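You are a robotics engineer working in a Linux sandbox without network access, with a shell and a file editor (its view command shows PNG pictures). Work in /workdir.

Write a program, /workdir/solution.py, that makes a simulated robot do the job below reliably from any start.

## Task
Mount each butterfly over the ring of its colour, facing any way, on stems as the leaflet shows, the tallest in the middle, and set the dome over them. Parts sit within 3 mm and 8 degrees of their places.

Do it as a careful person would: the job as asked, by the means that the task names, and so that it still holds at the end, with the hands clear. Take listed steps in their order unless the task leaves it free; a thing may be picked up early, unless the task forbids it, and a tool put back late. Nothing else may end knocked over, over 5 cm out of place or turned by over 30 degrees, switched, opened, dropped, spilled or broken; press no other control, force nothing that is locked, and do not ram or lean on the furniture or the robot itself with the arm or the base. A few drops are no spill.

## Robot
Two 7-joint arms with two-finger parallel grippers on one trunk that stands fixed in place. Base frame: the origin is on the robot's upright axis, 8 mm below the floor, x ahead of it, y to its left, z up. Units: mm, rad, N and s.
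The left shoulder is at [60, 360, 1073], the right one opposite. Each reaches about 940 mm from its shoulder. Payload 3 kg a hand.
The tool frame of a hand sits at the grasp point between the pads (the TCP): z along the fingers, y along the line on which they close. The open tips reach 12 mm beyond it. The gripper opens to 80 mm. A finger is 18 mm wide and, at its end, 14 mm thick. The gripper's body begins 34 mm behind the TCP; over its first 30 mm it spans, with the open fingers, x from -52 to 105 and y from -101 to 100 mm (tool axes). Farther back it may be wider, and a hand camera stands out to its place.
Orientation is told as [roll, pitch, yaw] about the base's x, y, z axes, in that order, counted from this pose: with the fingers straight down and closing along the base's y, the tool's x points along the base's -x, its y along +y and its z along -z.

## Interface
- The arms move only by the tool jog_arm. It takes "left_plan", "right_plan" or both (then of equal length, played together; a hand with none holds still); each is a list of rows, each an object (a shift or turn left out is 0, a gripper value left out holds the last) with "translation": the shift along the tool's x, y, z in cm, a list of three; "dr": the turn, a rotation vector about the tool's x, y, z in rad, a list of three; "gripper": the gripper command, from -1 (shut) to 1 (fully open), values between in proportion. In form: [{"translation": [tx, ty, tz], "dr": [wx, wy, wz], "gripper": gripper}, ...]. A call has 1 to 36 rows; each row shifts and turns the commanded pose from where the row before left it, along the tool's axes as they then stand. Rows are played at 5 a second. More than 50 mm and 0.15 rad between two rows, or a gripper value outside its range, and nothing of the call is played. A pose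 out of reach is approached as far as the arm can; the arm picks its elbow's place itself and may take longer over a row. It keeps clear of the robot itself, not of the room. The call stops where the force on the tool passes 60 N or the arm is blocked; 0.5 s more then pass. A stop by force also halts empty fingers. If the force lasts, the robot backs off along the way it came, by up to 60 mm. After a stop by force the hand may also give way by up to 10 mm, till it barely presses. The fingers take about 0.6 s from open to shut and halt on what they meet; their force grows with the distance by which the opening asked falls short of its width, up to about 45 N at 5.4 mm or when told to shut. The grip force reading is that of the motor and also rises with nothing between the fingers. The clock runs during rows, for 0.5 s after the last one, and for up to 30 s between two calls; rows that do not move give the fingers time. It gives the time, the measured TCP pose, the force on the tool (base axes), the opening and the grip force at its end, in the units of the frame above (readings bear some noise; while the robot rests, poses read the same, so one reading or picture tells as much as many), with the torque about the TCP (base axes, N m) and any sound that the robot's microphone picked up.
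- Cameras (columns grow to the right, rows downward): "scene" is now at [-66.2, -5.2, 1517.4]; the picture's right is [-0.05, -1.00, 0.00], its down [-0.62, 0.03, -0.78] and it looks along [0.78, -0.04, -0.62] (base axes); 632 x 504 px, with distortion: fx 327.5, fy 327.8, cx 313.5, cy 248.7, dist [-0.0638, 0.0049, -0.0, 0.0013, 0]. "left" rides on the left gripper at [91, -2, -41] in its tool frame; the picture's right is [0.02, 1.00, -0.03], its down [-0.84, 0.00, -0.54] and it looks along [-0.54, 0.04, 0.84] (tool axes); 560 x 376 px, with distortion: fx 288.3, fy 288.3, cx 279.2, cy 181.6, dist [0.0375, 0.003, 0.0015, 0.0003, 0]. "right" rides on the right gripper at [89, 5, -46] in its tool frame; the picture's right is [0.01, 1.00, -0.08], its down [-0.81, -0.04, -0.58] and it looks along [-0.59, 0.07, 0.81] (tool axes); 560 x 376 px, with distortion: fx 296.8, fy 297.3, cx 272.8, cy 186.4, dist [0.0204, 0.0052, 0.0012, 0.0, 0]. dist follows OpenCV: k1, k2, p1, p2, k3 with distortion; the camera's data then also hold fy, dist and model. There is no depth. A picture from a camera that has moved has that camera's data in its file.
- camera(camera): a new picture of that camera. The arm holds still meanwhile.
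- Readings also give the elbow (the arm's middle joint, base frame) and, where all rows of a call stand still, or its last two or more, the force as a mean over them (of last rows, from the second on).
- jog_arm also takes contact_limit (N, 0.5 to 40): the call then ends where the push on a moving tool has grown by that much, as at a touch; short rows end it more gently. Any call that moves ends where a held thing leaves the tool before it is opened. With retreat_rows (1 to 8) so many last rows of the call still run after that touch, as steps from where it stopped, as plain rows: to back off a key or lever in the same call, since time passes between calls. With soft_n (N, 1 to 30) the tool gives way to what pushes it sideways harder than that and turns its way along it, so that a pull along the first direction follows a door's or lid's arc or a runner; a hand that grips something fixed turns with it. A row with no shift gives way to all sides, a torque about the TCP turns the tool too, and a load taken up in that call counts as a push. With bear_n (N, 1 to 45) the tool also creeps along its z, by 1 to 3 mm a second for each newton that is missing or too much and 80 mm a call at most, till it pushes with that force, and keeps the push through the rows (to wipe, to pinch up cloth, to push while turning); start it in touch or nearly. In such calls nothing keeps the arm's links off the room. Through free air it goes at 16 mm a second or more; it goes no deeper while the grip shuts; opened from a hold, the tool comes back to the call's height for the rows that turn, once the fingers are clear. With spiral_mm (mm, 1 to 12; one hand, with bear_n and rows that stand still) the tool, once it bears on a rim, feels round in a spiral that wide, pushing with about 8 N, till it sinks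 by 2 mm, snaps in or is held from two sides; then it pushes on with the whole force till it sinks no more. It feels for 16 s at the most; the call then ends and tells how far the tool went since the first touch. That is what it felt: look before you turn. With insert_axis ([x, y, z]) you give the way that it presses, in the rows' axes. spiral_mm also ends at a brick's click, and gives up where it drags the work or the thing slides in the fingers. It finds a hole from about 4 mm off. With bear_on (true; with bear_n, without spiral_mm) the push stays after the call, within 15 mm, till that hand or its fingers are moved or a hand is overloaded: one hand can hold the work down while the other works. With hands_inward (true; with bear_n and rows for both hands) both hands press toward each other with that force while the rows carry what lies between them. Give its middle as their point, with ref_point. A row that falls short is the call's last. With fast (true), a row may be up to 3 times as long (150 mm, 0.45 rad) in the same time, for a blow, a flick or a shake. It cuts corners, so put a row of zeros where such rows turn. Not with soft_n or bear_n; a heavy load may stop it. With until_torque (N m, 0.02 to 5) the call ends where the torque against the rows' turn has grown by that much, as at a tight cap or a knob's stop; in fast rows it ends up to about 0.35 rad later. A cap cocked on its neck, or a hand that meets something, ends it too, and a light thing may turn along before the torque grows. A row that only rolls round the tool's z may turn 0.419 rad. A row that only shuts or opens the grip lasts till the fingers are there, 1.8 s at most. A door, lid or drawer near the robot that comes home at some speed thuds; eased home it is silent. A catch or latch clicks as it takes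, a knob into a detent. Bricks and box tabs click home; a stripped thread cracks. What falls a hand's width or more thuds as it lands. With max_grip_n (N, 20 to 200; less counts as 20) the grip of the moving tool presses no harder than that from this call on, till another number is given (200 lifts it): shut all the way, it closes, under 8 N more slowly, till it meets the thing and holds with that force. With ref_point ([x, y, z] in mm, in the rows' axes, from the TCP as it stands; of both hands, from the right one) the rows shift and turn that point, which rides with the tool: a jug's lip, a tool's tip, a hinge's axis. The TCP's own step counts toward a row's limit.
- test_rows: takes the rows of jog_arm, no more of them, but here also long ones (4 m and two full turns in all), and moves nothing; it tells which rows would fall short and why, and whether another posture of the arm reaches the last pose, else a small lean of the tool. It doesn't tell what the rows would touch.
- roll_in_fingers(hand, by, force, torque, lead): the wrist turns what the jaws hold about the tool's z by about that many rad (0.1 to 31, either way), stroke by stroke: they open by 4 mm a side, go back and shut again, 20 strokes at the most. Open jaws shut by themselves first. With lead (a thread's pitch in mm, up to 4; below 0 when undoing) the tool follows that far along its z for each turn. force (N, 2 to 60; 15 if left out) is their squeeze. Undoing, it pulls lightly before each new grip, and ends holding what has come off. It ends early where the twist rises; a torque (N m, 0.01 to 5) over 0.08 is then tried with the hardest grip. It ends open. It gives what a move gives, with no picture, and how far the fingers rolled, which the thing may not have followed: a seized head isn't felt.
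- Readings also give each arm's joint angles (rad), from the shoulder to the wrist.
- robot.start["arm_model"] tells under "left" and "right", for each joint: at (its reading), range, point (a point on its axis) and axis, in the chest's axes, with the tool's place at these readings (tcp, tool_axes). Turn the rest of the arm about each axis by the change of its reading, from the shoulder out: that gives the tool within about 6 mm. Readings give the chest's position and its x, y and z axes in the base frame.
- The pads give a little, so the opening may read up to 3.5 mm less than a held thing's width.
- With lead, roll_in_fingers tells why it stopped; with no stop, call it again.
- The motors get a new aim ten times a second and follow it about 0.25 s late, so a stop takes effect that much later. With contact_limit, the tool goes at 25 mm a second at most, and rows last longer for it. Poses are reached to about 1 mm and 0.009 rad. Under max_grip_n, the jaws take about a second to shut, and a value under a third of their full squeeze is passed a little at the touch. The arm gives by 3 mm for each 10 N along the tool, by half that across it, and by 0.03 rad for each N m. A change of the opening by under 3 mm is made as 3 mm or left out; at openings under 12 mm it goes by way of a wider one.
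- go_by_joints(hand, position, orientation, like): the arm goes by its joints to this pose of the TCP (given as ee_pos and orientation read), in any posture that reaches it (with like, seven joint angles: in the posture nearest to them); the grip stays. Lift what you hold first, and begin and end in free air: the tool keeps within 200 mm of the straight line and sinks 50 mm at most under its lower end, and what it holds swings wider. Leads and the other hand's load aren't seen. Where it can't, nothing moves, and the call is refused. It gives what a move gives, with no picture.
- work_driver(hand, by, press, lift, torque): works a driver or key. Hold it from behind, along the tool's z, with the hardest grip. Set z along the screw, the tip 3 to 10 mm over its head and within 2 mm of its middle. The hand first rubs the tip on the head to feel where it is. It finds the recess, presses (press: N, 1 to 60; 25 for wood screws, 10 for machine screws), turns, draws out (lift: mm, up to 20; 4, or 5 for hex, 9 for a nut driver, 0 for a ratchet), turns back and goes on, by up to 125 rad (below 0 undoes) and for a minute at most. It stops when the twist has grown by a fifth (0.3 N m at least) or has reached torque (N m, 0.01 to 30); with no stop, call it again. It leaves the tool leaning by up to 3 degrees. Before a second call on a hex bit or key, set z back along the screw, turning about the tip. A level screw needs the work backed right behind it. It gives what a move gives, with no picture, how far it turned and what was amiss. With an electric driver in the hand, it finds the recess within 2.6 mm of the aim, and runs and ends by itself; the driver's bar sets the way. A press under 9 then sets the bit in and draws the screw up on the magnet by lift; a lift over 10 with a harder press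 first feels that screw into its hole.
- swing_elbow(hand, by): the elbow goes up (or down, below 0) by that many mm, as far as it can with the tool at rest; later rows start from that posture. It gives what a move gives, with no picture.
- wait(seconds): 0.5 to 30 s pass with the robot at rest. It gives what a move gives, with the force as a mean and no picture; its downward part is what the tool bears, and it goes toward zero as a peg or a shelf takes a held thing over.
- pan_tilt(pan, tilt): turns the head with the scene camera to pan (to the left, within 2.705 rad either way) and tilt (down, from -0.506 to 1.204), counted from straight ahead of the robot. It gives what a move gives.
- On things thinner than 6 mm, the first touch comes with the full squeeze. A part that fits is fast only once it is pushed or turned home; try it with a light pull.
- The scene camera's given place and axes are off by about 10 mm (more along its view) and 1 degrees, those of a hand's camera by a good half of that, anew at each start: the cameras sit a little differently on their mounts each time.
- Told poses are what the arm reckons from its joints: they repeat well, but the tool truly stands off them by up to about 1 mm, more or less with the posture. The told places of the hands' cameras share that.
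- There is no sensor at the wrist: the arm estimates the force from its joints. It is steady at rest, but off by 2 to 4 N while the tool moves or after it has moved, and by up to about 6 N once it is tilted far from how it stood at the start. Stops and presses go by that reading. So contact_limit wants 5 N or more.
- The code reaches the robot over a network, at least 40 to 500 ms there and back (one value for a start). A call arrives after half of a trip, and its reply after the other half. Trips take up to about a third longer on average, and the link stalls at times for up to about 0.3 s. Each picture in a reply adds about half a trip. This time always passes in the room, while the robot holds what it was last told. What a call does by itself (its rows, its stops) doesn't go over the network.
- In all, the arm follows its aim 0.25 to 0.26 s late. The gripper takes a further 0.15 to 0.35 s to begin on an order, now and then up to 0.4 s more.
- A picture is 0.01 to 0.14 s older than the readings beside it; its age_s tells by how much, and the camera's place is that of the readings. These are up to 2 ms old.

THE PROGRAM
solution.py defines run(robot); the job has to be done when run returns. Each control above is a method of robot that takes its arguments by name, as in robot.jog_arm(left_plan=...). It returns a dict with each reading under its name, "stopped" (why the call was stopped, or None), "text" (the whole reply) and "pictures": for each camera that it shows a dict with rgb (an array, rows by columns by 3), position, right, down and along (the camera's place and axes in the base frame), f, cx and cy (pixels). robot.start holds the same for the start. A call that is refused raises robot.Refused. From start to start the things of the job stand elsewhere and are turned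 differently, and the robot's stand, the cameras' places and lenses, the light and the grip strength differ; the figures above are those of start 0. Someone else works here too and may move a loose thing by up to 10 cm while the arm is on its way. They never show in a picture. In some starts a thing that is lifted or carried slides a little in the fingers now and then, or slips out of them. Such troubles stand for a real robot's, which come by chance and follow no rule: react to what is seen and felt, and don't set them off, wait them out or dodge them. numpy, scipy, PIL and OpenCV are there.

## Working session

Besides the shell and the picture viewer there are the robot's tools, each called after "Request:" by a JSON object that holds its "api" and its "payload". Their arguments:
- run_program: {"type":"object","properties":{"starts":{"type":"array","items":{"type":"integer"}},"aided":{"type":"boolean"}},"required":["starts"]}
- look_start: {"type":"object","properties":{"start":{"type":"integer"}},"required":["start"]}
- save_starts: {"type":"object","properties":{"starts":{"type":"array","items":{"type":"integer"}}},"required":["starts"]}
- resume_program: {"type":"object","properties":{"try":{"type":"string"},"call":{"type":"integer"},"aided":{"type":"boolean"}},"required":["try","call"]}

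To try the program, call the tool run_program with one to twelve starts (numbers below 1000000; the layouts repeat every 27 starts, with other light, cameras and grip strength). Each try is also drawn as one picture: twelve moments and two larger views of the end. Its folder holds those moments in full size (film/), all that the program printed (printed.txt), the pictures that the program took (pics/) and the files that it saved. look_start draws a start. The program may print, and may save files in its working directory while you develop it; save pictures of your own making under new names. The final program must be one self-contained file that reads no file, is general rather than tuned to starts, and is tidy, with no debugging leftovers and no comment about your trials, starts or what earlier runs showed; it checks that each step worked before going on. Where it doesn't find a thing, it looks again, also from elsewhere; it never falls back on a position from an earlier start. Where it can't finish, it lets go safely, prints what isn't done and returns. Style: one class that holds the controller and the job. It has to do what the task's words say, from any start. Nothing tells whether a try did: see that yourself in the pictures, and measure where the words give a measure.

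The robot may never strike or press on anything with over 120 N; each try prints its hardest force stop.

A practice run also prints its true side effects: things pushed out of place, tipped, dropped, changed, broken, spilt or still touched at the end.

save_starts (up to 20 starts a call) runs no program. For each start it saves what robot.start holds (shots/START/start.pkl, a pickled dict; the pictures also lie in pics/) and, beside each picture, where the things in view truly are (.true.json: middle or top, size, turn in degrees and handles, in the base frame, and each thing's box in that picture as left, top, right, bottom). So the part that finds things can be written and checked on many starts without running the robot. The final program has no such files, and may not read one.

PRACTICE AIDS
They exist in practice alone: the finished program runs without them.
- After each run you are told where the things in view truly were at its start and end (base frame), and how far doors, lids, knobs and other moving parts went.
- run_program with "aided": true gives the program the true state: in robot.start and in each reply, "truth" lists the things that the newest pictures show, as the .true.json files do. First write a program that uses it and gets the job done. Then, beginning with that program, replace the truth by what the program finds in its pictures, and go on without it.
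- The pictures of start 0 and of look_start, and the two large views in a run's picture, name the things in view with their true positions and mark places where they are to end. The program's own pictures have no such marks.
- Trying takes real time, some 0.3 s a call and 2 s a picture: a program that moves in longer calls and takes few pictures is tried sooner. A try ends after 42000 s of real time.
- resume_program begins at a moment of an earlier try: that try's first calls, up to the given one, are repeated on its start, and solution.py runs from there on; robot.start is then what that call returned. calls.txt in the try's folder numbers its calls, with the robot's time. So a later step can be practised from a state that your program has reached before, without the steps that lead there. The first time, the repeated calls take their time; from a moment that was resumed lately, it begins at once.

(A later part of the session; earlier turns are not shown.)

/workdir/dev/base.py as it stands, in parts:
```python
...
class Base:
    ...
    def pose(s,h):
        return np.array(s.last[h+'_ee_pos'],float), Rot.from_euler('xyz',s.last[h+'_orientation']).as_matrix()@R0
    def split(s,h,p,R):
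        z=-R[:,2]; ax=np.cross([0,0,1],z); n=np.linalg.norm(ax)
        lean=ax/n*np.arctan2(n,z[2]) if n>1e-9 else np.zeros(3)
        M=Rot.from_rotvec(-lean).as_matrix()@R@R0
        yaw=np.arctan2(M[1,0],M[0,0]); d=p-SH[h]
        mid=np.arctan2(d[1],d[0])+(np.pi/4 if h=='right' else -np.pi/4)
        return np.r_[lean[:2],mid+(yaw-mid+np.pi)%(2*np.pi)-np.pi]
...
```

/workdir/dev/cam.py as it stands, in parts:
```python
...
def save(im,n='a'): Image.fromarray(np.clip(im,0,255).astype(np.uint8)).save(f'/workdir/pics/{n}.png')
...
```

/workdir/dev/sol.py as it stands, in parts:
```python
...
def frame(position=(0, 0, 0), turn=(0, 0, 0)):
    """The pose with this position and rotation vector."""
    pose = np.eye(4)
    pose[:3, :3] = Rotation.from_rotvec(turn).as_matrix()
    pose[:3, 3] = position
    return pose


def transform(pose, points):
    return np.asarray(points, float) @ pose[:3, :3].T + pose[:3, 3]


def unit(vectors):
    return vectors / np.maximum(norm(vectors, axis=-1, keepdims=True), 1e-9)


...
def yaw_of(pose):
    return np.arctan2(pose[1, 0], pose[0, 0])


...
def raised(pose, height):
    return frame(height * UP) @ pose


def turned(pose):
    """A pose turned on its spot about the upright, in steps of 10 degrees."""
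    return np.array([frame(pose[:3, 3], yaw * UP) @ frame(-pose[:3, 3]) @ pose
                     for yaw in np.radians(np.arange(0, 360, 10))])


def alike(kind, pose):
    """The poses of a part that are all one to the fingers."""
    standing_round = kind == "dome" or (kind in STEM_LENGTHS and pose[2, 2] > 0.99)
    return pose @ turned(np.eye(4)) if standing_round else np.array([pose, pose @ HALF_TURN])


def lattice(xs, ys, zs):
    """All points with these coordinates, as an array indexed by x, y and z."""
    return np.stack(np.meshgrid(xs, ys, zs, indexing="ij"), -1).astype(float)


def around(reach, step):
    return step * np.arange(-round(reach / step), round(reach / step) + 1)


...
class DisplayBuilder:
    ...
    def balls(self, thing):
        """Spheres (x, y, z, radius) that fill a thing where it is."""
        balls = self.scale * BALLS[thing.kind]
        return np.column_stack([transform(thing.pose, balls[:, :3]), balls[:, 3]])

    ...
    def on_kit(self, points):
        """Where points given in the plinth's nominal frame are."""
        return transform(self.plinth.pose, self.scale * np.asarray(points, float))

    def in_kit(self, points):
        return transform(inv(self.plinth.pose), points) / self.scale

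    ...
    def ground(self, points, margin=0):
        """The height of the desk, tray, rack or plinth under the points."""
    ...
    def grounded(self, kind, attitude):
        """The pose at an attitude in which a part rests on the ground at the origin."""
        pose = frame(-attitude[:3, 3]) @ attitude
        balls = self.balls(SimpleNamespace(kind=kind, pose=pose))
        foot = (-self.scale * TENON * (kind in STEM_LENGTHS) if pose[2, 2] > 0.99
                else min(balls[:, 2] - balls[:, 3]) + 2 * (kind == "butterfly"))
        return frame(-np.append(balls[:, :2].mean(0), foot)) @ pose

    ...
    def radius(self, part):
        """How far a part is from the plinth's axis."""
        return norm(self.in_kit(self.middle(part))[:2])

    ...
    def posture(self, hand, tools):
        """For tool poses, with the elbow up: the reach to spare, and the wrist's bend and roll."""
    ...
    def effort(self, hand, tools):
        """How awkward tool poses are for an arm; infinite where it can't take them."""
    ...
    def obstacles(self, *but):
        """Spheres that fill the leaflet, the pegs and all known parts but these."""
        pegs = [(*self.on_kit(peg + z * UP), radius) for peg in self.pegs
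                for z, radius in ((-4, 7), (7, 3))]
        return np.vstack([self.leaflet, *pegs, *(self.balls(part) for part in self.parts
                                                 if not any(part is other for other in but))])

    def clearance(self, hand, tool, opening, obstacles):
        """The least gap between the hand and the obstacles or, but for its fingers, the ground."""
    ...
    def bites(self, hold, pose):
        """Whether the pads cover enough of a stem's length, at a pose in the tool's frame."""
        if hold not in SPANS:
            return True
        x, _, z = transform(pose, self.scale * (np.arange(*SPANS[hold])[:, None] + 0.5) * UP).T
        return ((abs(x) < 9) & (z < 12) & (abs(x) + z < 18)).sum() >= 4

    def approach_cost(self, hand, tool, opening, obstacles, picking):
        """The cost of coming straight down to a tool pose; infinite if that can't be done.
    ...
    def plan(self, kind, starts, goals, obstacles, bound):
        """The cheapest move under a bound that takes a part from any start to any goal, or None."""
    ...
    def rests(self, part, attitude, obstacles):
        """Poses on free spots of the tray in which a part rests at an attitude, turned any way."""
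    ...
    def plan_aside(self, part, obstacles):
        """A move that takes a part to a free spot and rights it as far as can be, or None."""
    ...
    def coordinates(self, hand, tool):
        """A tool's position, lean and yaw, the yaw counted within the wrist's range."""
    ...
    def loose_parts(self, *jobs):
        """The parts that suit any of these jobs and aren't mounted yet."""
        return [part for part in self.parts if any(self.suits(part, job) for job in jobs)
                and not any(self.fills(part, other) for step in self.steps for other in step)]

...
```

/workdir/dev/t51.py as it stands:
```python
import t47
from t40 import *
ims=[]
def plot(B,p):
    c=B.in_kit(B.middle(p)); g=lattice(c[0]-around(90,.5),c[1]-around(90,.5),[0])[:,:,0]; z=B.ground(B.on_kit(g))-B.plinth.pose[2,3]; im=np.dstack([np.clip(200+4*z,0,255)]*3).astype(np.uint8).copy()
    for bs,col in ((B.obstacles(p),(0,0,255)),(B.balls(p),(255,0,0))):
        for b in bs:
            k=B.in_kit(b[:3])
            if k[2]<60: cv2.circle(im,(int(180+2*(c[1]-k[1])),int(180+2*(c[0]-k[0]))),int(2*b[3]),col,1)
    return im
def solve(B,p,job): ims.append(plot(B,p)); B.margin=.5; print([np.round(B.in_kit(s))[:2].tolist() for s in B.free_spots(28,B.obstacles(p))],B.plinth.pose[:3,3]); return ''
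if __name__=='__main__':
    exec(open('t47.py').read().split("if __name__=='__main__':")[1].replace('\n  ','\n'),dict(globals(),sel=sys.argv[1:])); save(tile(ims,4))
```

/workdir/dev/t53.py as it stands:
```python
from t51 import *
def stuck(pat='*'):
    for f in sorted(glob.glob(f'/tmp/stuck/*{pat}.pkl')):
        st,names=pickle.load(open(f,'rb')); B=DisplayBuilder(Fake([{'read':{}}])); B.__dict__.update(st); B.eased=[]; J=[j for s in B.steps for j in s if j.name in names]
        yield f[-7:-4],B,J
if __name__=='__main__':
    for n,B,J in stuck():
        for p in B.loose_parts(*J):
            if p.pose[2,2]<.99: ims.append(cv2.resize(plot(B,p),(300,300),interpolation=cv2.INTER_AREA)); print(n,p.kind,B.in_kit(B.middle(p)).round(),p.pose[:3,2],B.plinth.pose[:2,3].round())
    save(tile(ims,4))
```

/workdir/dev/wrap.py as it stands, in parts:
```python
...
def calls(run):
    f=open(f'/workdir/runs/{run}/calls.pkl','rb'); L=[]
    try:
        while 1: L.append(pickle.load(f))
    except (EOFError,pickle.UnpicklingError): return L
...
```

View /workdir/pics/a.png

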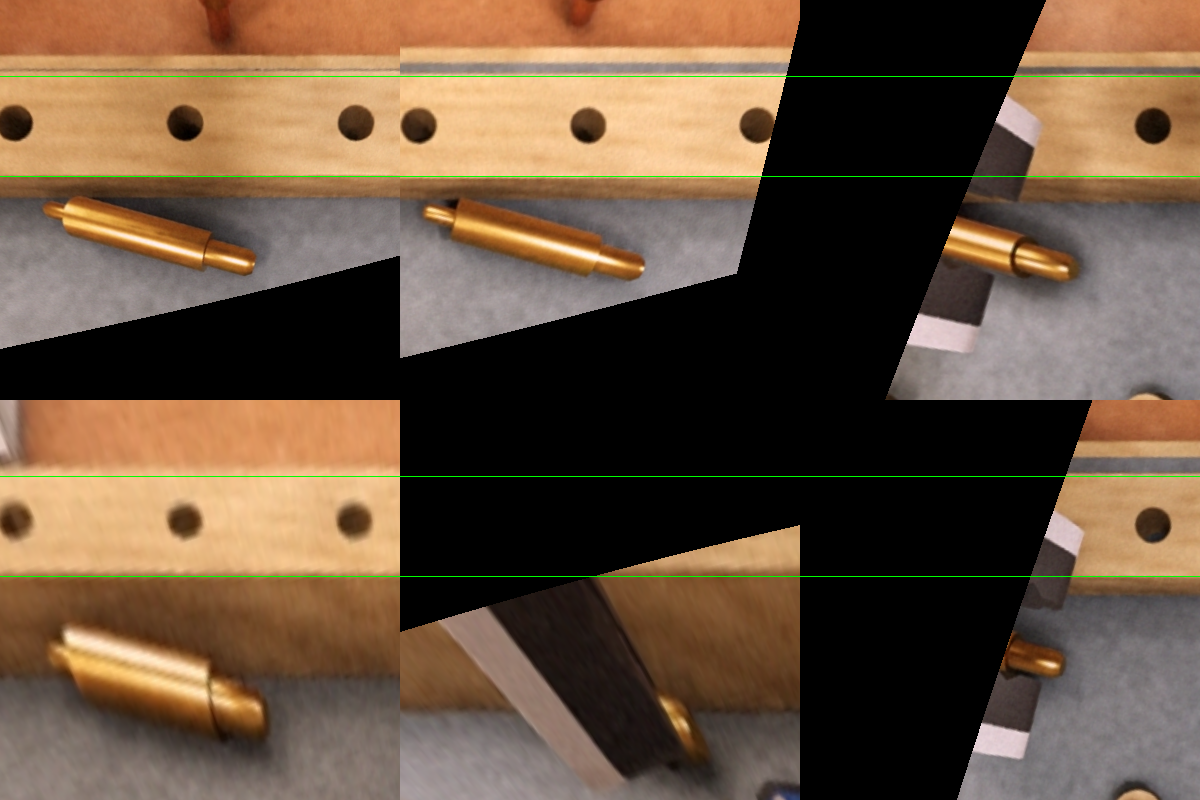

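```bash
cd /workdir/dev; cat > t65.py <<'E'
from t53 import *
for n,B,J in stuck('239'):
    p=[p for p in B.parts if p.pose[2,2]<.5][0]
    print(B.shoulders, B.scale, p.pose.round(2), B.in_kit(transform(p.pose,[(0,0,-12),(0,0,25)])))
    K=B.in_kit(B.leaflet[:,:3]); low=K[K[:,2]<K[:,2].min()+1]; print(low[0],low[-1],K[:,2].max())
    ob=B.obstacles(p); B.margin=BRUSHING
    for hold,handle in [('short',np.eye(4))]+[(h,frame(*at)) for h,*at in HOLDS['short']]:
        w,plays,hs=GRIPS[hold]
        for h in (hs if hold!='short' else (9,14,18,21)):
          for st in alike(hold,p.pose@handle):
            o=[]
            for t in np.radians(around(150,5)):
                tool=st@frame(h*UP)@frame(turn=(0,t,0))@DOWNWARD@frame(-PAD_POINT*UP)
                sp,bend,roll=B.posture('right',tool)
                if sp>-10 and tool[2,2]<-.4 and -1.8<roll<3.4:
                    op=w*B.scale+2*plays[-1]
                    gap=min(B.clearance('right',raised(tool,a),op,ob) for a in APPROACH)
                    o.append(f"{np.degrees(np.arccos(-tool[2,2])):.0f}:s{sp:.0f}/{B.posture('right',raised(tool,45))[0]:.0f},g{gap:.0f}")
            if o: print(hold,h,*o[:9])
    save(plot(B,p))
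E
python t65.py
```

```text
{'left': array([  60.1,  359.9, 1073. ]), 'right': array([  60.1, -360.1, 1073. ])} 0.9688205169620224 [[  -0.     0.2   -1.   954.6]
 [   0.    -1.    -0.2 -235.5]
 [  -1.    -0.     0.   818.2]
 [   0.     0.     0.     1. ]] [[ 224.6 -233.5  -29.1]
 [ 189.4 -248.3  -28.7]]
[ 182.7 -216.8  -33.4] [182.1 168.5 -33.4] 220.5923862099728
short 9 35:s-2/5,g-14
short 9 45:s7/17,g-64 40:s5/12,g-55 35:s-2/5,g-45
short 14 30:s-6/-0,g-14 35:s3/10,g-14
short 14 45:s10/20,g-65 40:s9/17,g-55 35:s3/10,g-45 30:s-6/-0,g-35
short 18 30:s-2/4,g-14 35:s7/14,g-14
short 18 45:s11/23,g-65 40:s13/21,g-55 35:s7/14,g-45 30:s-2/4,g-35
short 21 25:s-10/-5,g-14 30:s1/7,g-14 35:s10/17,g-14
short 21 45:s11/24,g-65 40:s16/24,g-55 35:s10/17,g-45 30:s1/7,g-35 25:s-10/-5,g-24
tenon 0 45:s-10/-1,g-14
tenon 0 50:s-8/0,g-61 45:s-10/-1,g-51
pin 0 25:s-5/-0,g-14 30:s6/12,g-14 35:s15/21,g-14
pin 0 45:s8/25,g-65 40:s20/29,g-55 35:s15/21,g-45 30:s6/12,g-35 25:s-5/-0,g-24
pin 4 25:s-1/4,g-14 30:s10/16,g-14
pin 4 45:s5/25,g-65 40:s24/32,g-55 35:s18/25,g-45 30:s10/16,g-35 25:s-1/4,g-24
```

View /workdir/pics/a.png

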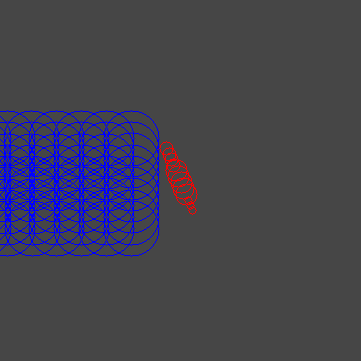

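```bash
cd /workdir/dev; ls *.py | tr '\n' ' '; grep -l "arm_model" *.py | grep -v sol; cat > t66.py <<'E'
from t53 import *
import wrap
from scipy.optimize import least_squares
S=wrap.calls('035_start239')[0]; M=S['arm_model']['right']; print(np.round(M['range'],2).tolist())
def fk(q):
    T=np.eye(4)
    for a,p,ax,qq in zip(M['at'],M['point'],M['axis'],q): T=T@frame(p,(qq-a)*unit(np.array(ax,float)))@frame(-np.array(p))
    E=np.eye(4); E[:3,:3]=np.array(M['tool_axes']).T; E[:3,3]=M['tcp']; C=np.eye(4); C[:3,:3]=np.array(S['chest axes']).T; C[:3,3]=S['chest position']
    return C@T@E
def ik(tool,q0):
    lo,hi=np.array(M['range']).T
    f=lambda q:np.r_[(fk(q)-tool)[:3,3],200*(fk(q)-tool)[:3,:3].ravel(),1*(q-q0)]
    r=least_squares(f,np.clip(q0,lo+.06,hi-.06),bounds=(lo+.05,hi-.05)); return r.x,norm(r.fun[:12])
if __name__=='__main__':
  for n,B,J in stuck('239'):
    p=[p for p in B.parts if p.pose[2,2]<.5][0]; ob=B.obstacles(p); B.margin=BRUSHING
    for hold,h in (('pin',26),('pin',30),('short',18)):
      st=p.pose; q=np.array([0,.9,0,.6,0,1.2,0.])
      for t in range(-110,-160,-5):
        for st in alike('short',p.pose):
          for sg in (1,-1):
            tool=st@frame(h*B.scale*UP)@frame(turn=(0,sg*np.radians(t),0))@DOWNWARD@frame(-PAD_POINT*UP); tool=st@frame(h*B.scale*UP)@frame(turn=(0,sg*np.radians(180+t),0))@DOWNWARD@frame(-PAD_POINT*UP)
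            if tool[2,2]>0 or tool[2,0]<0: continue
            q,e=ik(tool,q); op=GRIPS[hold][0]*B.scale+6
            print(hold,h,round(np.degrees(np.arccos(-tool[2,2]))),np.round(B.posture('right',tool),2).tolist(),q.round(2).tolist(),round(e,1),[round(B.clearance('right',raised(tool,a),op,ob)) for a in APPROACH])
E
python t66.py
```

```text
base.py bench.py cam.py dropstub.py e1.py ed.py grab.py lint.py mont.py moved.py off.py show.py slips.py sol.py sol013.py sol014.py sol015.py sol016.py sol017.py sol019.py sol020.py sol021.py sol022.py sol023.py sol024.py sol025.py sol026.py sol029.py sol030.py sol031.py sol032.py sol033.py sol034.py sol035.py stuck.py surveystub.py sv.py svgrab.py t1.py t10.py t11.py t12.py t13.py t14.py t15.py t16.py t17.py t2.py t20.py t21.py t22.py t23.py t24.py t25.py t26.py t27.py t28.py t29.py t3.py t30.py t31.py t32.py t33.py t34.py t35.py t36.py t37.py t38.py t39.py t4.py t40.py t41.py t42.py t43.py t44.py t45.py t46.py t47.py t48.py t49.py t5.py t50.py t51.py t52.py t53.py t54.py t55.py t56.py t57.py t58.py t59.py t6.py t60.py t61.py t62.py t63.py t64.py t65.py t7.py t8.py t9.py truth.py wrap.py base.py
t28.py
t29.py
[[-2.86, 2.86], [-1.73, 1.73], [-2.86, 2.86], [0.1, 3.04], [-2.86, 2.86], [-0.58, 3.12], [-3.65, 2.08]]
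pin 26 20 [-17.98, 0.91, 3.27] [0.64, 1.26, -0.83, 1.22, 1.57, 0.7, 2.03] 103.6 [-14, -14, -14, -14, -1]
pin 26 25 [-5.43, 0.72, 3.29] [0.61, 1.24, -0.76, 1.2, 1.57, 0.61, 2.03] 86.9 [-14, -14, -14, -13, 8]
pin 26 30 [5.26, 0.52, 3.33] [0.58, 1.24, -0.7, 1.17, 1.57, 0.53, 2.03] 69.9 [-14, -14, -14, -6, 18]
pin 26 35 [13.84, 0.36, 3.39] [0.55, 1.24, -0.64, 1.14, 1.57, 0.45, 2.03] 52.8 [-14, -14, -9, 3, 29]
pin 26 40 [19.57, 0.22, 3.51] [0.52, 1.26, -0.59, 1.09, 1.57, 0.38, 2.03] 35.8 [-11, -6, -2, 11, 36]
pin 26 45 [8.82, 0.19, -2.17] [0.5, 1.28, -0.54, 1.03, 1.57, 0.31, 2.03] 19.1 [-6, -4, -1, 12, 37]
pin 26 50 [-35.44, 0.0, -1.01] [0.47, 1.32, -0.5, 0.95, 1.57, 0.25, 2.03] 3.1 [-13, -4, -1, 12, 37]
pin 26 55 [-39.92, 0.0, -0.43] [0.44, 1.33, -0.43, 0.89, 1.75, 0.18, 1.81] 0.0 [-11, -4, 0, 13, 38]
pin 26 60 [-28.73, 0.0, -0.24] [0.42, 1.35, -0.41, 0.84, 2.05, 0.15, 1.5] 0.0 [-20, -8, 1, 14, 39]
pin 26 65 [-16.46, 0.0, -0.12] [0.44, 1.36, -0.49, 0.83, 2.43, 0.2, 1.19] 0.0 [-29, -17, -1, 14, 39]
pin 30 20 [-14.15, 0.91, 3.27] [0.64, 1.25, -0.83, 1.23, 1.57, 0.7, 2.03] 101.7 [-14, -14, -14, -14, 3]
pin 30 25 [-1.62, 0.68, 3.3] [0.62, 1.24, -0.76, 1.21, 1.57, 0.61, 2.03] 84.9 [-14, -14, -14, -12, 12]
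pin 30 30 [9.05, 0.49, 3.33] [0.59, 1.23, -0.7, 1.19, 1.57, 0.53, 2.03] 67.8 [-14, -14, -14, -2, 22]
pin 30 35 [17.57, 0.34, 3.4] [0.56, 1.24, -0.64, 1.15, 1.57, 0.45, 2.03] 50.7 [-14, -14, -7, 7, 32]
pin 30 40 [22.97, 0.21, 3.54] [0.53, 1.25, -0.59, 1.1, 1.57, 0.38, 2.03] 33.6 [-8, -3, 2, 14, 40]
pin 30 45 [6.17, 0.22, -2.02] [0.5, 1.27, -0.54, 1.05, 1.57, 0.31, 2.03] 16.8 [-7, -2, 2, 15, 40]
pin 30 50 [-36.75, 0.0, -0.89] [0.47, 1.31, -0.5, 0.97, 1.57, 0.25, 2.03] 0.6 [-13, -1, 3, 16, 41]
pin 30 55 [-36.94, 0.0, -0.4] [0.44, 1.32, -0.43, 0.92, 1.79, 0.18, 1.77] 0.0 [-19, -7, 3, 16, 41]
pin 30 60 [-25.13, 0.0, -0.22] [0.43, 1.33, -0.44, 0.87, 2.12, 0.17, 1.45] 0.0 [-25, -13, 3, 17, 42]
pin 30 65 [-12.71, 0.0, -0.11] [0.46, 1.34, -0.52, 0.88, 2.48, 0.22, 1.17] 0.0 [-31, -19, -3, 18, 43]
short 18 20 [-25.65, 0.91, 3.27] [0.62, 1.27, -0.82, 1.19, 1.57, 0.69, 2.03] 107.6 [-14, -14, -14, -14, -9]
short 18 25 [-13.06, 0.81, 3.28] [0.6, 1.25, -0.76, 1.17, 1.57, 0.61, 2.03] 90.9 [-14, -14, -14, -14, 1]
short 18 30 [-2.31, 0.58, 3.31] [0.57, 1.25, -0.7, 1.14, 1.57, 0.53, 2.03] 74.0 [-14, -14, -14, -13, 12]
short 18 35 [6.37, 0.4, 3.37] [0.54, 1.26, -0.64, 1.11, 1.57, 0.45, 2.03] 57.1 [-14, -14, -13, -4, 22]
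short 18 40 [12.54, 0.26, 3.46] [0.51, 1.27, -0.59, 1.06, 1.57, 0.38, 2.03] 40.3 [-14, -11, -9, 4, 29]
short 18 45 [10.76, 0.17, 3.83] [0.48, 1.3, -0.54, 1.0, 1.57, 0.31, 2.03] 23.9 [-8, -10, -9, 5, 30]
short 18 50 [-28.74, 0.0, -1.33] [0.46, 1.34, -0.5, 0.92, 1.57, 0.25, 2.03] 8.3 [-8, -10, -8, 5, 30]
short 18 55 [-44.98, 0.0, -0.54] [0.43, 1.38, -0.45, 0.83, 1.67, 0.18, 1.92] 0.0 [-11, -10, -7, 6, 31]
short 18 60 [-35.76, 0.0, -0.28] [0.39, 1.39, -0.39, 0.76, 1.92, 0.13, 1.61] 0.0 [-20, -10, -7, 6, 32]
short 18 65 [-23.92, 0.0, -0.13] [0.38, 1.4, -0.41, 0.72, 2.3, 0.14, 1.26] 0.0 [-29, -17, -6, 7, 32]
```

```bash
cd /workdir/dev; cat > t67.py <<'E'
from t53 import *
for pat in sys.argv[1:]:
 for n,B,J in stuck(pat):
    p=[p for p in B.loose_parts(*J) if p.pose[2,2]<.5][0]; ob=B.obstacles(p); B.margin=TIGHT; B.costs={}
    R=np.array([frame(turn=l)@t for l in lattice(around(.9,.15),around(.9,.15),[0]).reshape(-1,3) for t in turned(DOWNWARD)])
    tips=lattice((-9,9),(-14,14),[12]).reshape(-1,3)@R[:,:3,:3].transpose(0,2,1)
    low=tips[np.arange(len(R)),tips[...,2].argmin(1)]
    for ball in B.balls(p)[::2]:
      for side in (1,-1):
        way=side*unit(np.cross(p.pose[:3,2],UP)); at=ball[:3]-(ball[3]+2)*way
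        T=R.copy(); T[:,:3,3]=at-low; t0=time.time()
        E=B.effort('right',T); out=[]
        for t in T[np.isfinite(E)]:
            skin=transform(t,lattice((-9,0,9),(-14,-7,0,7,14),(12,6,0,-6)))
            if (skin[...,2]<B.ground(skin,1.5)+1).any(): continue
            g1=min(B.clearance('right',raised(t,a),0,B.balls(p)) for a in (0,4,8))
            if g1<.5: continue
            g=min(B.clearance('right',raised(t,a),0,ob) for a in APPROACH)
            if g>0: out.append((round(g,1),round(B.posture('right',t)[0]),B.coordinates('right',t)[[3,4,6]].round(2).tolist()))
        print(n,B.in_kit(at).round().tolist(),np.isfinite(E).sum(),len(out),sorted(out)[-2:],round(time.time()-t0))
E
python t67.py 239 230
```

```text
239 [225.0, -240.0, -29.0] 0 0 [] 0
239 [220.0, -229.0, -29.0] 0 0 [] 0
239 [219.0, -242.0, -29.0] 0 0 [] 0
239 [215.0, -231.0, -29.0] 0 0 [] 0
239 [214.0, -246.0, -29.0] 0 0 [] 0
239 [208.0, -232.0, -29.0] 0 0 [] 0
239 [208.0, -249.0, -29.0] 29 0 [] 0
239 [202.0, -234.0, -29.0] 44 0 [] 0
239 [202.0, -251.0, -29.0] 162 1 [(np.float64(3.9), 8, [-0.15, -0.75, 2.97])] 0
239 [196.0, -237.0, -29.0] 201 0 [] 0
239 [196.0, -251.0, -29.0] 431 2 [(np.float64(0.6), 6, [-0.15, -0.6, 2.97]), (np.float64(3.6), 11, [-0.15, -0.75, 2.97])] 1
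239 [192.0, -242.0, -29.0] 462 0 [] 1
230 [40.0, -319.0, -16.0] 3049 474 [(np.float64(17.6), 10, [0.0, 0.45, 0.87]), (np.float64(17.8), 48, [0.15, 0.3, 0.7])] 4
230 [51.0, -322.0, -16.0] 2878 38 [(np.float64(19.2), 95, [-0.15, -0.0, -1.05]), (np.float64(19.2), 95, [-0.15, -0.0, 2.09])] 2
230 [41.0, -313.0, -16.0] 3000 352 [(np.float64(17.8), 42, [0.0, 0.3, 1.75]), (np.float64(19.5), 45, [0.15, 0.3, 0.87])] 4
230 [52.0, -316.0, -16.0] 2806 4 [(np.float64(0.7), 130, [-0.3, -0.6, 2.79]), (np.float64(6.8), 142, [-0.3, -0.45, 2.62])] 2
230 [41.0, -307.0, -16.0] 2953 406 [(np.float64(17.9), 9, [0.3, 0.45, -0.87]), (np.float64(18.7), 7, [0.15, 0.45, -0.7])] 4
230 [56.0, -311.0, -16.0] 2778 2 [(np.float64(1.3), 132, [-0.45, -0.45, 2.62]), (np.float64(7.6), 138, [-0.3, -0.45, 2.62])] 1
230 [43.0, -299.0, -16.0] 2872 273 [(np.float64(13.7), 5, [0.3, 0.45, -0.7]), (np.float64(15.0), 2, [0.15, 0.45, -0.52])] 4
230 [58.0, -303.0, -16.0] 2767 0 [] 1
230 [45.0, -291.0, -16.0] 2796 157 [(np.float64(9.2), 34, [0.15, 0.3, -0.52]), (np.float64(9.2), 34, [0.15, 0.3, 2.62])] 3
230 [60.0, -296.0, -16.0] 2741 0 [] 1
230 [48.0, -284.0, -16.0] 2769 114 [(np.float64(3.9), 30, [0.15, 0.3, 2.62]), (np.float64(4.5), 16, [0.6, 0.3, -0.52])] 3
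230 [63.0, -288.0, -16.0] 2713 0 [] 1
230 [50.0, -276.0, -16.0] 2749 127 [(np.float64(6.4), 41, [0.15, 0.15, 2.44]), (np.float64(6.7), 9, [0.3, 0.3, -0.7])] 3
230 [65.0, -280.0, -16.0] 2659 0 [] 0
230 [55.0, -270.0, -16.0] 2705 0 [] 1
230 [63.0, -273.0, -16.0] 2640 0 [] 0
230 [56.0, -265.0, -16.0] 2668 170 [(np.float64(12.9), 5, [0.3, 0.3, -0.35]), (np.float64(13.9), 3, [0.15, 0.3, -0.35])] 2
230 [65.0, -267.0, -16.0] 2594 0 [] 0
```

```bash
cd /workdir/dev; ls /tmp/d | wc -l; cat t40.py; cat dropstub.py; sed -n '/class Dropper/,$p' wrap.py; cat slips.py
```

```text
60
from off import *
KN={'short':'short','medium':'medium','tall':'tall','butterfly':'enamel','dome':'dome'}
def centre(B,p): return transform(p.pose,MIDS[p.kind]*B.scale*UP)-1.5*UP
def drops(pat='020*'):
    for d in sorted(glob.glob('/workdir/runs/'+pat)):
        seen=[]
        for f in sorted(glob.glob(d+'/drop*.pkl'),key=lambda f:int(f.split('drop')[1][:-4])):
            st,V=pickle.load(open(f,'rb')); B=DisplayBuilder(Fake([{'read':{}}])); B.__dict__.update(st); T=[]
            for t in B.truth:
                k=[k for k in KN if KN[k] in t['name']]
                if k and not any(norm(np.subtract(t['centre'],u['centre']))<4 for u in T) and not any(p.kind==k[0] and norm(centre(B,p)-t['centre'])<7 for p in B.parts): t['kind']=k[0]; T.append(t)
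            new=[t for t in T if t['kind']==B.lost.kind and not any(norm(np.subtract(t['centre'],u['centre']))<7 for u in seen)]; seen+=T
            yield d[-3:]+'/'+f.split('drop')[1][:-4],B,V,T,new
if __name__=='__main__':
    o={}
    for name,B,V,T,new in drops():
        o.setdefault(B.lost.kind,[]).append(name+' '+' '.join(f"t{t['tilt']} {B.in_kit(t['centre']).round().astype(int).tolist()}" for t in new))
    for k in o: print(k,'; '.join(o[k]))
import sys; sys.path.insert(0,'/workdir/dev')
import sol031 as sol, wrap
sol.MOST_TROUBLES=8
def chance(s):
    hit=s.k<2 and s.rng.random()<(0.25 if 27<s.w<36 else 0.2 if s.w<20 else 0); s.k+=hit; return hit
def run(robot): wrap.main(wrap.Dropper(robot,chance),sol)
class Dropper:
    "opens the fingers during some carries, to practise recovery"
    def __init__(s,r,chance): s._r=r; s.start=r.start; s.Refused=r.Refused; s.chance=chance; s.armed=False; s.rng=np.random.default_rng(); s.w=0; s.k=0
    def __getattr__(s,n): return getattr(s._r,n)
    def jog_arm(s,**k):
        h='left' if 'left_plan' in k else 'right'; rows=k[h+'_plan']
        if s.armed and len(rows)>6 and 'gripper' not in rows[0]:
            s.armed=False; at=int(s.rng.integers(1,min(len(rows)-4,8))); rows=[dict(r) for r in rows[:at+4]]; rows[at]['gripper']=(s.w+9)/40-1
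            s._r.jog_arm(**{h+'_plan':rows}); r=dict(s._r.jog_arm(**{h+'_plan':[{'gripper':-1.}]})); r['stopped']='injected drop'; return r
        r=s._r.jog_arm(**k); s.w=r[h+'_width']
        s.armed=rows[0].get('gripper')==-1 and not 20<s.w<27 and s.chance(s)
        return r
def dropping(robot,sol):
    out=open('trace.txt','w'); B=sol.DisplayBuilder(Log(Dropper(robot,lambda s:True))); trace(B,out)
    for h in sorted(sol.HANDS,key=lambda h:-abs(B.tool(h)[1,3])): B.play(h,B.between(h,B.tool(h),sol.frame(sol.PARKED[h])@sol.DOWNWARD))
    B.survey(); jobs=[j for st in B.steps for j in st][:-1]; import types
    for i,j in enumerate(jobs[2:6]+jobs[7:]):
        try:
            m=B.next_move([j],2.5)
            if not m: continue
            g=m.motion@m.part.pose; B.take(m.part,m); B.carry(g,62)
        except RuntimeError as e:
            if 'left the' not in str(e): continue
        if B.held: B.let_go(); continue
        def review(V): 
            st={k:v for k,v in B.__dict__.items() if k not in('robot','allviews','costs','reading') and not isinstance(v,types.FunctionType)}
            st['truth']=[t for v in V for t in v.truth]; st['lost']=m.part; pickle.dump((st,V),open(f'drop{i}.pkl','wb'))
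        B.review=review
        try: B.inspect(B.tool(B.working)[:3,3])
        except RuntimeError: pass
def righting(robot,sol):
    out=open('trace.txt','w'); B=sol.DisplayBuilder(Log(robot)); trace(B,out); fr=sol.frame; UP=sol.UP
    for h in sorted(sol.HANDS,key=lambda h:-abs(B.tool(h)[1,3])): B.play(h,B.between(h,B.tool(h),fr(sol.PARKED[h])@sol.DOWNWARD))
    B.survey(); H=[('butterfly',np.eye(4))]+[('wings',fr(p,y*UP)) for p,y in sol.WING_HOLDS+[((0,5,18),1.57)]]
    def do(p,m): g=m.motion@p.pose; B.take(p,m); B.set_down(g)
    def tilt(p):
        B.photograph(B.working); C=[t for t in B.truth if 'enamel' in t['name']]
        return min(C,key=lambda t:np.linalg.norm(t['centre']-B.middle(p))).get('tilt') if C else None
    cols=list(sol.STEM_OF_RING); np.random.shuffle(cols)
    for col,seq in zip(cols,[[(1,(-.72,-.39,0))],[(4,(-1.57,0,0))],[(0,(0,1.,0)),(0,(0.2,2.35,0))]]):
        o=[]; get=lambda:[p for p in B.parts if p.colour==col][0]
        try:
            for h,turn in seq:
                p=get(); B.margin=0; B.costs={}; m=B.plan(H[h][0],sol.alike(H[h][0],p.pose@H[h][1]),fr(4*UP)@B.rests(p,fr(turn=turn))@H[h][1],B.obstacles(p),np.inf)
                if not m: o.append('noplan'); break
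                do(p,m); o.append(('made',tilt(p))); B.forget(p); B.inspect(B.middle(p))
            for _ in range(5):
                p=get(); B.margin=-3; B.costs={}
                if p.pose[2,2]>.99: break
                m=B.plan_aside(p)
                if not m: o.append('NONE'); break
                try: do(p,m); o.append((m.hold,tilt(p))); B.forget(p); B.inspect(B.middle(p))
                except RuntimeError as e: o.append(str(e)); B.recover()
        except (RuntimeError,IndexError) as e:
            o.append(repr(e))
            try: B.recover()
            except RuntimeError: pass
        print(col,o)
    B.withdraw()
"true in-hand motions and moved things in aided runs"
import sys,glob,wrap,numpy as np
from scipy.spatial.transform import Rotation as Rot
np.set_printoptions(suppress=True,precision=0)
for f in sorted(glob.glob('/workdir/runs/'+sys.argv[1])):
    L=wrap.calls(f.split('/')[-1]); o=[]; held=None; known=[]; rd=L[0]
    for n,c in enumerate(L):
        r=c if n==0 else c[2]
        if isinstance(r,str): continue
        if 'left_ee_pos' in r: rd=r
        T=[t for t in r.get('truth') or [] if 'centre' in t and any(k in t['name'] for k in ('stem','enamel','dome','plinth')) and 'size' in t]
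        for t in T:
            p=np.array(t['centre'],float)
            if not any(k[0]==t['name'] and np.linalg.norm(k[1]-p)<5 for k in known):
                d=min(np.linalg.norm(p-rd[h+'_ee_pos']) for h in ('left','right')); cnt=sum(k[0]==t['name'] for k in known)
                known.append((t['name'],p))
                if d>(130 if 'dome' in t['name'] else 100) and cnt>={'e':7,'m':3,'s':3}.get(t['name'][0],1) and t['size'][0]<200: o.append(f"MOVED[{n}] {t['name'][:6]} {p} t{t['tilt']} d{d:.0f}")
        if n and c[0]=='jog_arm':
            h='left' if 'left_plan' in c[1] else 'right'; g=c[1][h+'_plan'][0].get('gripper'); P=np.array(r[h+'_ee_pos']); R=Rot.from_euler('xyz',r[h+'_orientation']).as_matrix()@np.diag([-1,1,-1])
            if g is not None and g>-1: held=None
            if not T: continue
            t=min(T,key=lambda t:np.linalg.norm((t['centre']-P+[0,0,60*('dome' in t['name'])])*[1,1,.3])+1e3*(bool(held) and t['name']!=held[0])); q=(t['centre']-P)@R
            if g==-1: held=[t['name'],q,n]
            elif held:
                if np.linalg.norm(q-held[1])>2.5: o.append(f"[{n}+{n-held[2]}] {t['name'][:6]} {q-held[1]} down{-10*R[2]} t{t['tilt']} w{r[h+'_width']}")
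                held[1]=q
                if r[h+'_width']<3: held=None
    print(f.split('/')[-1],'; '.join(o))
```

```bash
cd /workdir/dev; python t40.py | grep -v butterfly; cd ../runs; for f in 02[3-9]*/trace.txt 03*/trace.txt; do grep -A4 -E "the (short|medium|tall) part left" $f | grep -E "detect . (short|medium|tall)" | head -3 | sed "s|^|${f%%/*} |" | cut -c1-110; done
```

```text
medium 141/0 t90 [-41, 13, 6]; 145/0 t0 [78, -266, 8]; 146/0 t90 [50, -286, -17]; 148/0 t90 [45, -207, -17]; 154/0 t90 [-45, -129, -17]; 155/0 t90 [-306, -32, -848]
tall 141/1 t90 [1, -168, -17]; 145/1 t63 [27, -162, -2]; 146/1 t0 [9, -119, 18]; 148/1 t90 [44, -153, -17]; 154/1 t90 [127, -94, -29]; 155/1 t68 [28, -98, -4]
short 141/2 t90 [80, -285, -1]; 141/3 t0 [55, -371, -5]; 145/2 t90 [-123, -254, -29]; 145/3 t90 [65, -118, -18]; 146/2 t0 [-107, -149, -4]; 146/3 t0 [52, -220, -4]; 148/2 t90 [27, -126, -17]; 148/3 t79 [58, -93, -16]; 154/3 t90 [-103, -90, -17]; 155/2 t90 [40, -186, -17]; 155/3 t90 [-49, -486, -28]
023_start163 [43 99] detect 1 medium 4 (60,) m[78, -391, -8]:139
023_start163 [74 181] detect 1 tall 4 (60,) t[-51, 113, -10]:228
023_start169 [73 147] detect 1 medium 4 (60,) m[79, -265, -8]:159
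023_start169 [88 202] detect 1 medium 4 (60,) m[-13, -51, 6]L:113
023_start169 [117 288] detect 1 medium 4 (60,) m[-13, -52, 6]L:120
026_start164 [71 142] detect 2 short 4 (60,) t[49, -168, -16]L:206 s[57, -97, -16]L:137
026_start164 [237 732] detect 1 short 4 (60,) s[1, -130, -16]L:144
026_start170 [99 223] detect 1 short 4 (60,) s[41, -232, -16]L:137
026_start170 [118 296] detect 1 short 4 (60,) s[-70, -278, -17]L:112
026_start170 [137 374] detect 1 short 4 (60,) s[-56, -169, -16]L:79
026_start172 [59 130] detect 1 medium 4 (60,) m[39, -200, -16]L:120
026_start172 [114 294] detect 1 medium 4 (60,) m[30, -188, -17]L:208
026_start172 [161 411] detect 1 short 4 (60,) s[-46, -123, -16]L:132
026_start174 [115 203] detect 1 short 4 (60,) s[58, -211, -10]:104
026_start174 [145 286] detect 1 short 4 (60,) 
026_start174 [167 346] detect 1 short 14 (28,) s[-54, -140, -18]L:56
026_start178 [43 108] detect 1 medium 4 (60,) m[78, -307, -8]:166
026_start178 [86 207] detect 1 medium 4 (60,) m[-64, -137, -18]L:160
026_start178 [101 267] detect 1 tall 4 (60,) t[37, -227, -16]L:192
029_start164 [102 193] detect 1 medium 4 (60,) m[-19, -187, -17]L:181
029_start164 [131 288] detect 1 short 4 (60,) s[34, -131, -10]:134
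029_start164 [158 377] detect 1 short 4 (60,) s[-20, -130, -10]:137
029_start170 [43 117] detect 1 medium 4 (60,) m[-54, -324, -16]L:72
029_start180 [43 101] detect 1 medium 4 (60,) m[110, -306, -18]L:173
029_start180 [92 208] detect 1 tall 4 (60,) t[65, -412, -10]:212
029_start180 [270 610] detect 1 short 4 (60,) 
029_start181 [45 109] detect 1 medium 4 (60,) m[52, -157, -16]L:198
029_start181 [62 167] detect 1 medium 4 (60,) m[56, -226, -16]L:192
029_start181 [77 221] detect 1 medium 4 (60,) m[72, -167, 4]:167
029_start183 [77 173] detect 1 medium 4 (60,) m[78, -308, -8]:136
030_start187 [122 249] detect 1 short 4 (60,) s[121, -166, -28]L:116
030_start188 [60 126] detect 1 medium 4 (60,) 
030_start188 [82 184] detect 1 medium 14 (28,) 
030_start188 [205 530] detect 1 short 4 (60,) s[-101, -260, -10]:102
030_start190 [107 251] detect 1 medium 4 (60,) m[-10, -130, -10]:170
030_start190 [187 459] detect 1 short 4 (60,) s[-30, -97, -17]L:146
030_start191 [75 156] detect 1 tall 4 (60,) t[12, -45, 6]L:160
030_start192 [73 143] detect 1 medium 4 (60,) m[34, -170, -16]L:181
030_start193 [79 165] detect 1 medium 4 (60,) m[14, -132, -16]L:195
030_start193 [98 228] detect 1 tall 4 (60,) t[42, -158, -16]L:262
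031_start194 [60 154] detect 1 medium 4 (60,) m[1, -91, 7]L:143
031_start194 [106 274] detect 1 medium 4 (60,) m[79, -266, -8]:131
031_start194 [213 535] detect 1 short 4 (60,) s[-4, -119, -10]:137
031_start196 [90 171] detect 1 tall 4 (60,) t[26, -148, -17]L:212
031_start196 [105 233] detect 1 tall 4 (60,) t[34, -178, -17]L:237
031_start196 [179 403] detect 1 short 4 (60,) s[94, -446, -28]L:132
031_start198 [62 140] detect 1 medium 4 (60,) m[62, -410, -10]:173
031_start198 [160 358] detect 1 short 4 (60,) s[-68, -206, -16]L:110
031_start198 [441 1282] detect 1 tall 4 (60,) t[0, 0, 0]:145
031_start199 [45 108] detect 2 medium 4 (60,) t[40, -175, -16]L:198 m[78, -164, -1]L:187
031_start199 [149 380] detect 1 short 4 (60,) s[10, -205, -10]L:74
034_start213 [45 124] detect 1 medium 4 (60,) m[-101, -183, -10]:173
034_start215 [124 244] detect 1 short 4 (60,) 
034_start215 [146 306] detect 1 short 14 (28,) s[211, -560, -24]L:83
034_start218 [154 344] detect 1 short 4 (60,) s[48, -176, -10]:103
035_start230 [58 132] detect 1 medium 4 (60,) m[48, -311, -16]L:164
```

```bash
cd /workdir/dev; cat > t68.py <<'E'
"stems lying against the rack: is there a hold, and what is its true gap to the rack"
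from t53 import *
n,B,J=next(stuck('230')); keep=[q for q in B.parts if q.kind=='dome' or B.radius(q)<90]
def gap(m):
    skin=transform(m.pick,lattice(around(9,3),np.outer((1,-1),m.opening/2+np.array([0,7,14])).ravel(),np.arange(-14,12.1,1))).reshape(-1,3); k=B.in_kit(skin)
    k=k[k[:,2]<RACK[4]]; return RACK[0]-k[:,0].max(initial=0)
for kind in sys.argv[1:]:
  for flip in (0,1):
    o=[]; t0=time.time()
    for th in (0,3,6,9,12,15,18,22,26,30,36,45,60,90):
        p=SimpleNamespace(kind=kind,colour=None,pose=frame(B.on_kit((0,-305,TRAY[4])),(yaw_of(B.plinth.pose)+np.radians(90-th)+np.pi*flip)*UP)@B.grounded(kind,frame(turn=FALLS[kind][0])))
        ends=np.array([(B.in_kit(transform(p.pose,z*B.scale*UP))[0]+r*np.cos(np.radians(th))) for r,a,b in TURNED[kind] for z in (a,b)])
        p.pose=frame(B.plinth.pose[:3,0]*(RACK[0]-.3-ends.max()))@p.pose
        B.parts=keep+[p]; B.costs={}; B.margin=TIGHT
        m=B.plan_aside(p,B.obstacles(p))
        o.append(f"{th}:"+(f"{m.hold.split()[-1][:3]}{gap(m):.1f}" if m else '-'))
    print(kind,'tenon in' if flip else 'pin in',*o,round(time.time()-t0),flush=True)
E
(python t68.py short tall > /tmp/o1 & python t68.py medium > /tmp/o2; wait); cat /tmp/o1 /tmp/o2
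```

```text
short pin in 0:end2.3 3:end0.3 6:end-2.2 9:- 12:- 15:- 18:- 22:- 26:- 30:ten-1.1 36:ten1.3 45:ten6.3 60:sho3.3 90:sho7.0 35
short tenon in 0:end2.3 3:end0.1 6:end-2.9 9:- 12:end-6.8 15:end-7.7 18:end-3.8 22:end-5.0 26:end-6.2 30:- 36:sho-3.9 45:- 60:sho4.4 90:sho12.5 35
tall pin in 0:- 3:- 6:- 9:- 12:ten-0.7 15:ten2.5 18:tal1.1 22:tal1.4 26:tal5.9 30:tal10.3 36:tal16.9 45:tal26.4 60:tal-1.3 90:tal2.7 20
tall tenon in 0:- 3:- 6:- 9:- 12:- 15:pin4.1 18:tal-1.2 22:tal-0.1 26:tal2.8 30:tal6.6 36:tal12.2 45:- 60:tal-0.5 90:tal60.7 19
medium pin in 0:end2.3 3:end0.3 6:end-2.2 9:- 12:- 15:- 18:ten-0.3 22:ten2.1 26:med-1.7 30:med-2.3 36:med0.5 45:med2.2 60:med0.0 90:med14.0 23
medium tenon in 0:end2.3 3:end0.1 6:end-3.0 9:- 12:end-6.9 15:end-7.8 18:end-3.9 22:med-2.2 26:med-1.8 30:med1.3 36:med4.7 45:- 60:med13.9 90:med28.5 21
```

```bash
cd /workdir/dev; cat > t69.py <<'E'
from t53 import *
n,B,J=next(stuck('230')); keep=[q for q in B.parts if q.kind=='dome' or B.radius(q)<90]
kind,flip,th='short',1,45
p=SimpleNamespace(kind=kind,colour=None,pose=frame(B.on_kit((0,-305,TRAY[4])),(yaw_of(B.plinth.pose)+np.radians(90-th)+np.pi*flip)*UP)@B.grounded(kind,frame(turn=FALLS[kind][0])))
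ends=np.array([(B.in_kit(transform(p.pose,z*B.scale*UP))[0]+r*np.cos(np.radians(th))) for r,a,b in TURNED[kind] for z in (a,b)])
p.pose=frame(B.plinth.pose[:3,0]*(RACK[0]-.3-ends.max()))@p.pose
B.parts=keep+[p]; B.costs={}; B.margin=TIGHT; ob=B.obstacles(p); print(B.in_kit(transform(p.pose,[(0,0,-12),(0,0,25)])))
for st in alike('pin',p.pose@frame(26*UP)):
    for t in np.radians(around(150,15)):
        tool=st@frame(turn=(0,t,0))@DOWNWARD@frame(-PAD_POINT*UP)
        if tool[2,2]<-.4: print(B.coordinates('right',tool)[3:].round(2).tolist(),np.round(B.posture('right',tool),2).tolist(),[round(B.clearance('right',raised(tool,a),12,ob)) for a in APPROACH],B.approach_cost('right',tool,12,ob,True)[0])
E
python t69.py
```

```text
[[  62.7 -291.7  -15.9]
 [  36.6 -317.7  -15.9]]
[-0.54, 0.9, 0.0, 3.68] [-106.55, 2.27, 3.58] [-83, -71, -55, -23, -14] inf
[-0.4, 0.67, 0.0, 3.68] [-57.62, 2.06, 3.55] [-39, -27, -11, 2, 31] inf
[-0.27, 0.45, 0.0, 3.68] [-4.3, 1.73, 3.53] [-6, 6, 15, 29, 55] inf
[-0.13, 0.22, 0.0, 3.68] [50.28, 1.22, 3.53] [9, 21, 31, 45, 71] inf
[0.0, -0.0, 0.0, 3.68] [102.44, 0.82, 3.61] [13, 25, 31, 53, 99] inf
[0.13, -0.22, 0.0, 3.68] [145.85, 0.46, 3.84] [23, 27, 32, 52, 99] inf
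[0.27, -0.45, 0.0, 3.68] [148.5, 0.27, -1.6] [13, 23, 32, 52, 99] inf
[0.4, -0.67, 0.0, 3.68] [136.45, 0.0, -0.77] [3, 15, 29, 53, 99] inf
[0.54, -0.9, 0.0, 3.68] [161.57, 0.0, -0.52] [-14, -2, 14, 41, 93] inf
[0.54, -0.9, 0.0, 0.54] [161.57, 0.0, 2.62] [-69, -57, -41, -9, 37] inf
[0.4, -0.67, 0.0, 0.54] [136.45, 0.0, 2.37] [-39, -27, -11, 3, 63] inf
[0.27, -0.45, 0.0, 0.54] [148.5, 0.27, 1.55] [-6, -2, 7, 37, 99] inf
[0.13, -0.22, 0.0, 0.54] [145.85, 0.46, 0.7] [11, 22, 32, 52, 99] 0.9287209230036729
[0.0, -0.0, 0.0, 0.54] [102.44, 0.82, 0.47] [13, 25, 31, 53, 99] 0.07770319917409052
[-0.13, 0.22, 0.0, 0.54] [50.28, 1.22, 0.38] [9, 21, 32, 54, 99] 0.6525741852231777
[-0.27, 0.45, 0.0, 0.54] [-4.3, 1.73, 0.39] [5, 17, 33, 56, 88] inf
[-0.4, 0.67, 0.0, 0.54] [-57.62, 2.06, 0.41] [-14, -14, -10, 2, 31] inf
[-0.54, 0.9, 0.0, 0.54] [-106.55, 2.27, 0.44] [-28, -16, -14, -14, -14] inf
```

```bash
cd /workdir/dev; sed -i '/^for st in alike/,$d' t69.py; cat >> t69.py <<'E'
H=frame(26*UP)
for att in (np.eye(4),p.pose):
    R=B.rests(p,att,ob); m=B.plan('pin',alike('pin',p.pose@H),R@H,ob,np.inf); print(len(R),m and m.cost)
print(B.plan_aside(p,ob))
tool=p.pose@H@frame(turn=(0,-np.pi/2,0))@DOWNWARD@frame(-PAD_POINT*UP); print(tool[2,2],B.bites('pin',inv(tool)@p.pose@H),inv(tool)@p.pose@H)
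E
python t69.py
```

```text
[[  62.7 -291.7  -15.9]
 [  36.6 -317.7  -15.9]]
8 None
125 None
None
-0.9999999999999997 True [[-0. -0. -1. -0.]
 [-0.  1. -0. -0.]
 [ 1.  0. -0.  7.]
 [ 0.  0.  0.  1.]]
```

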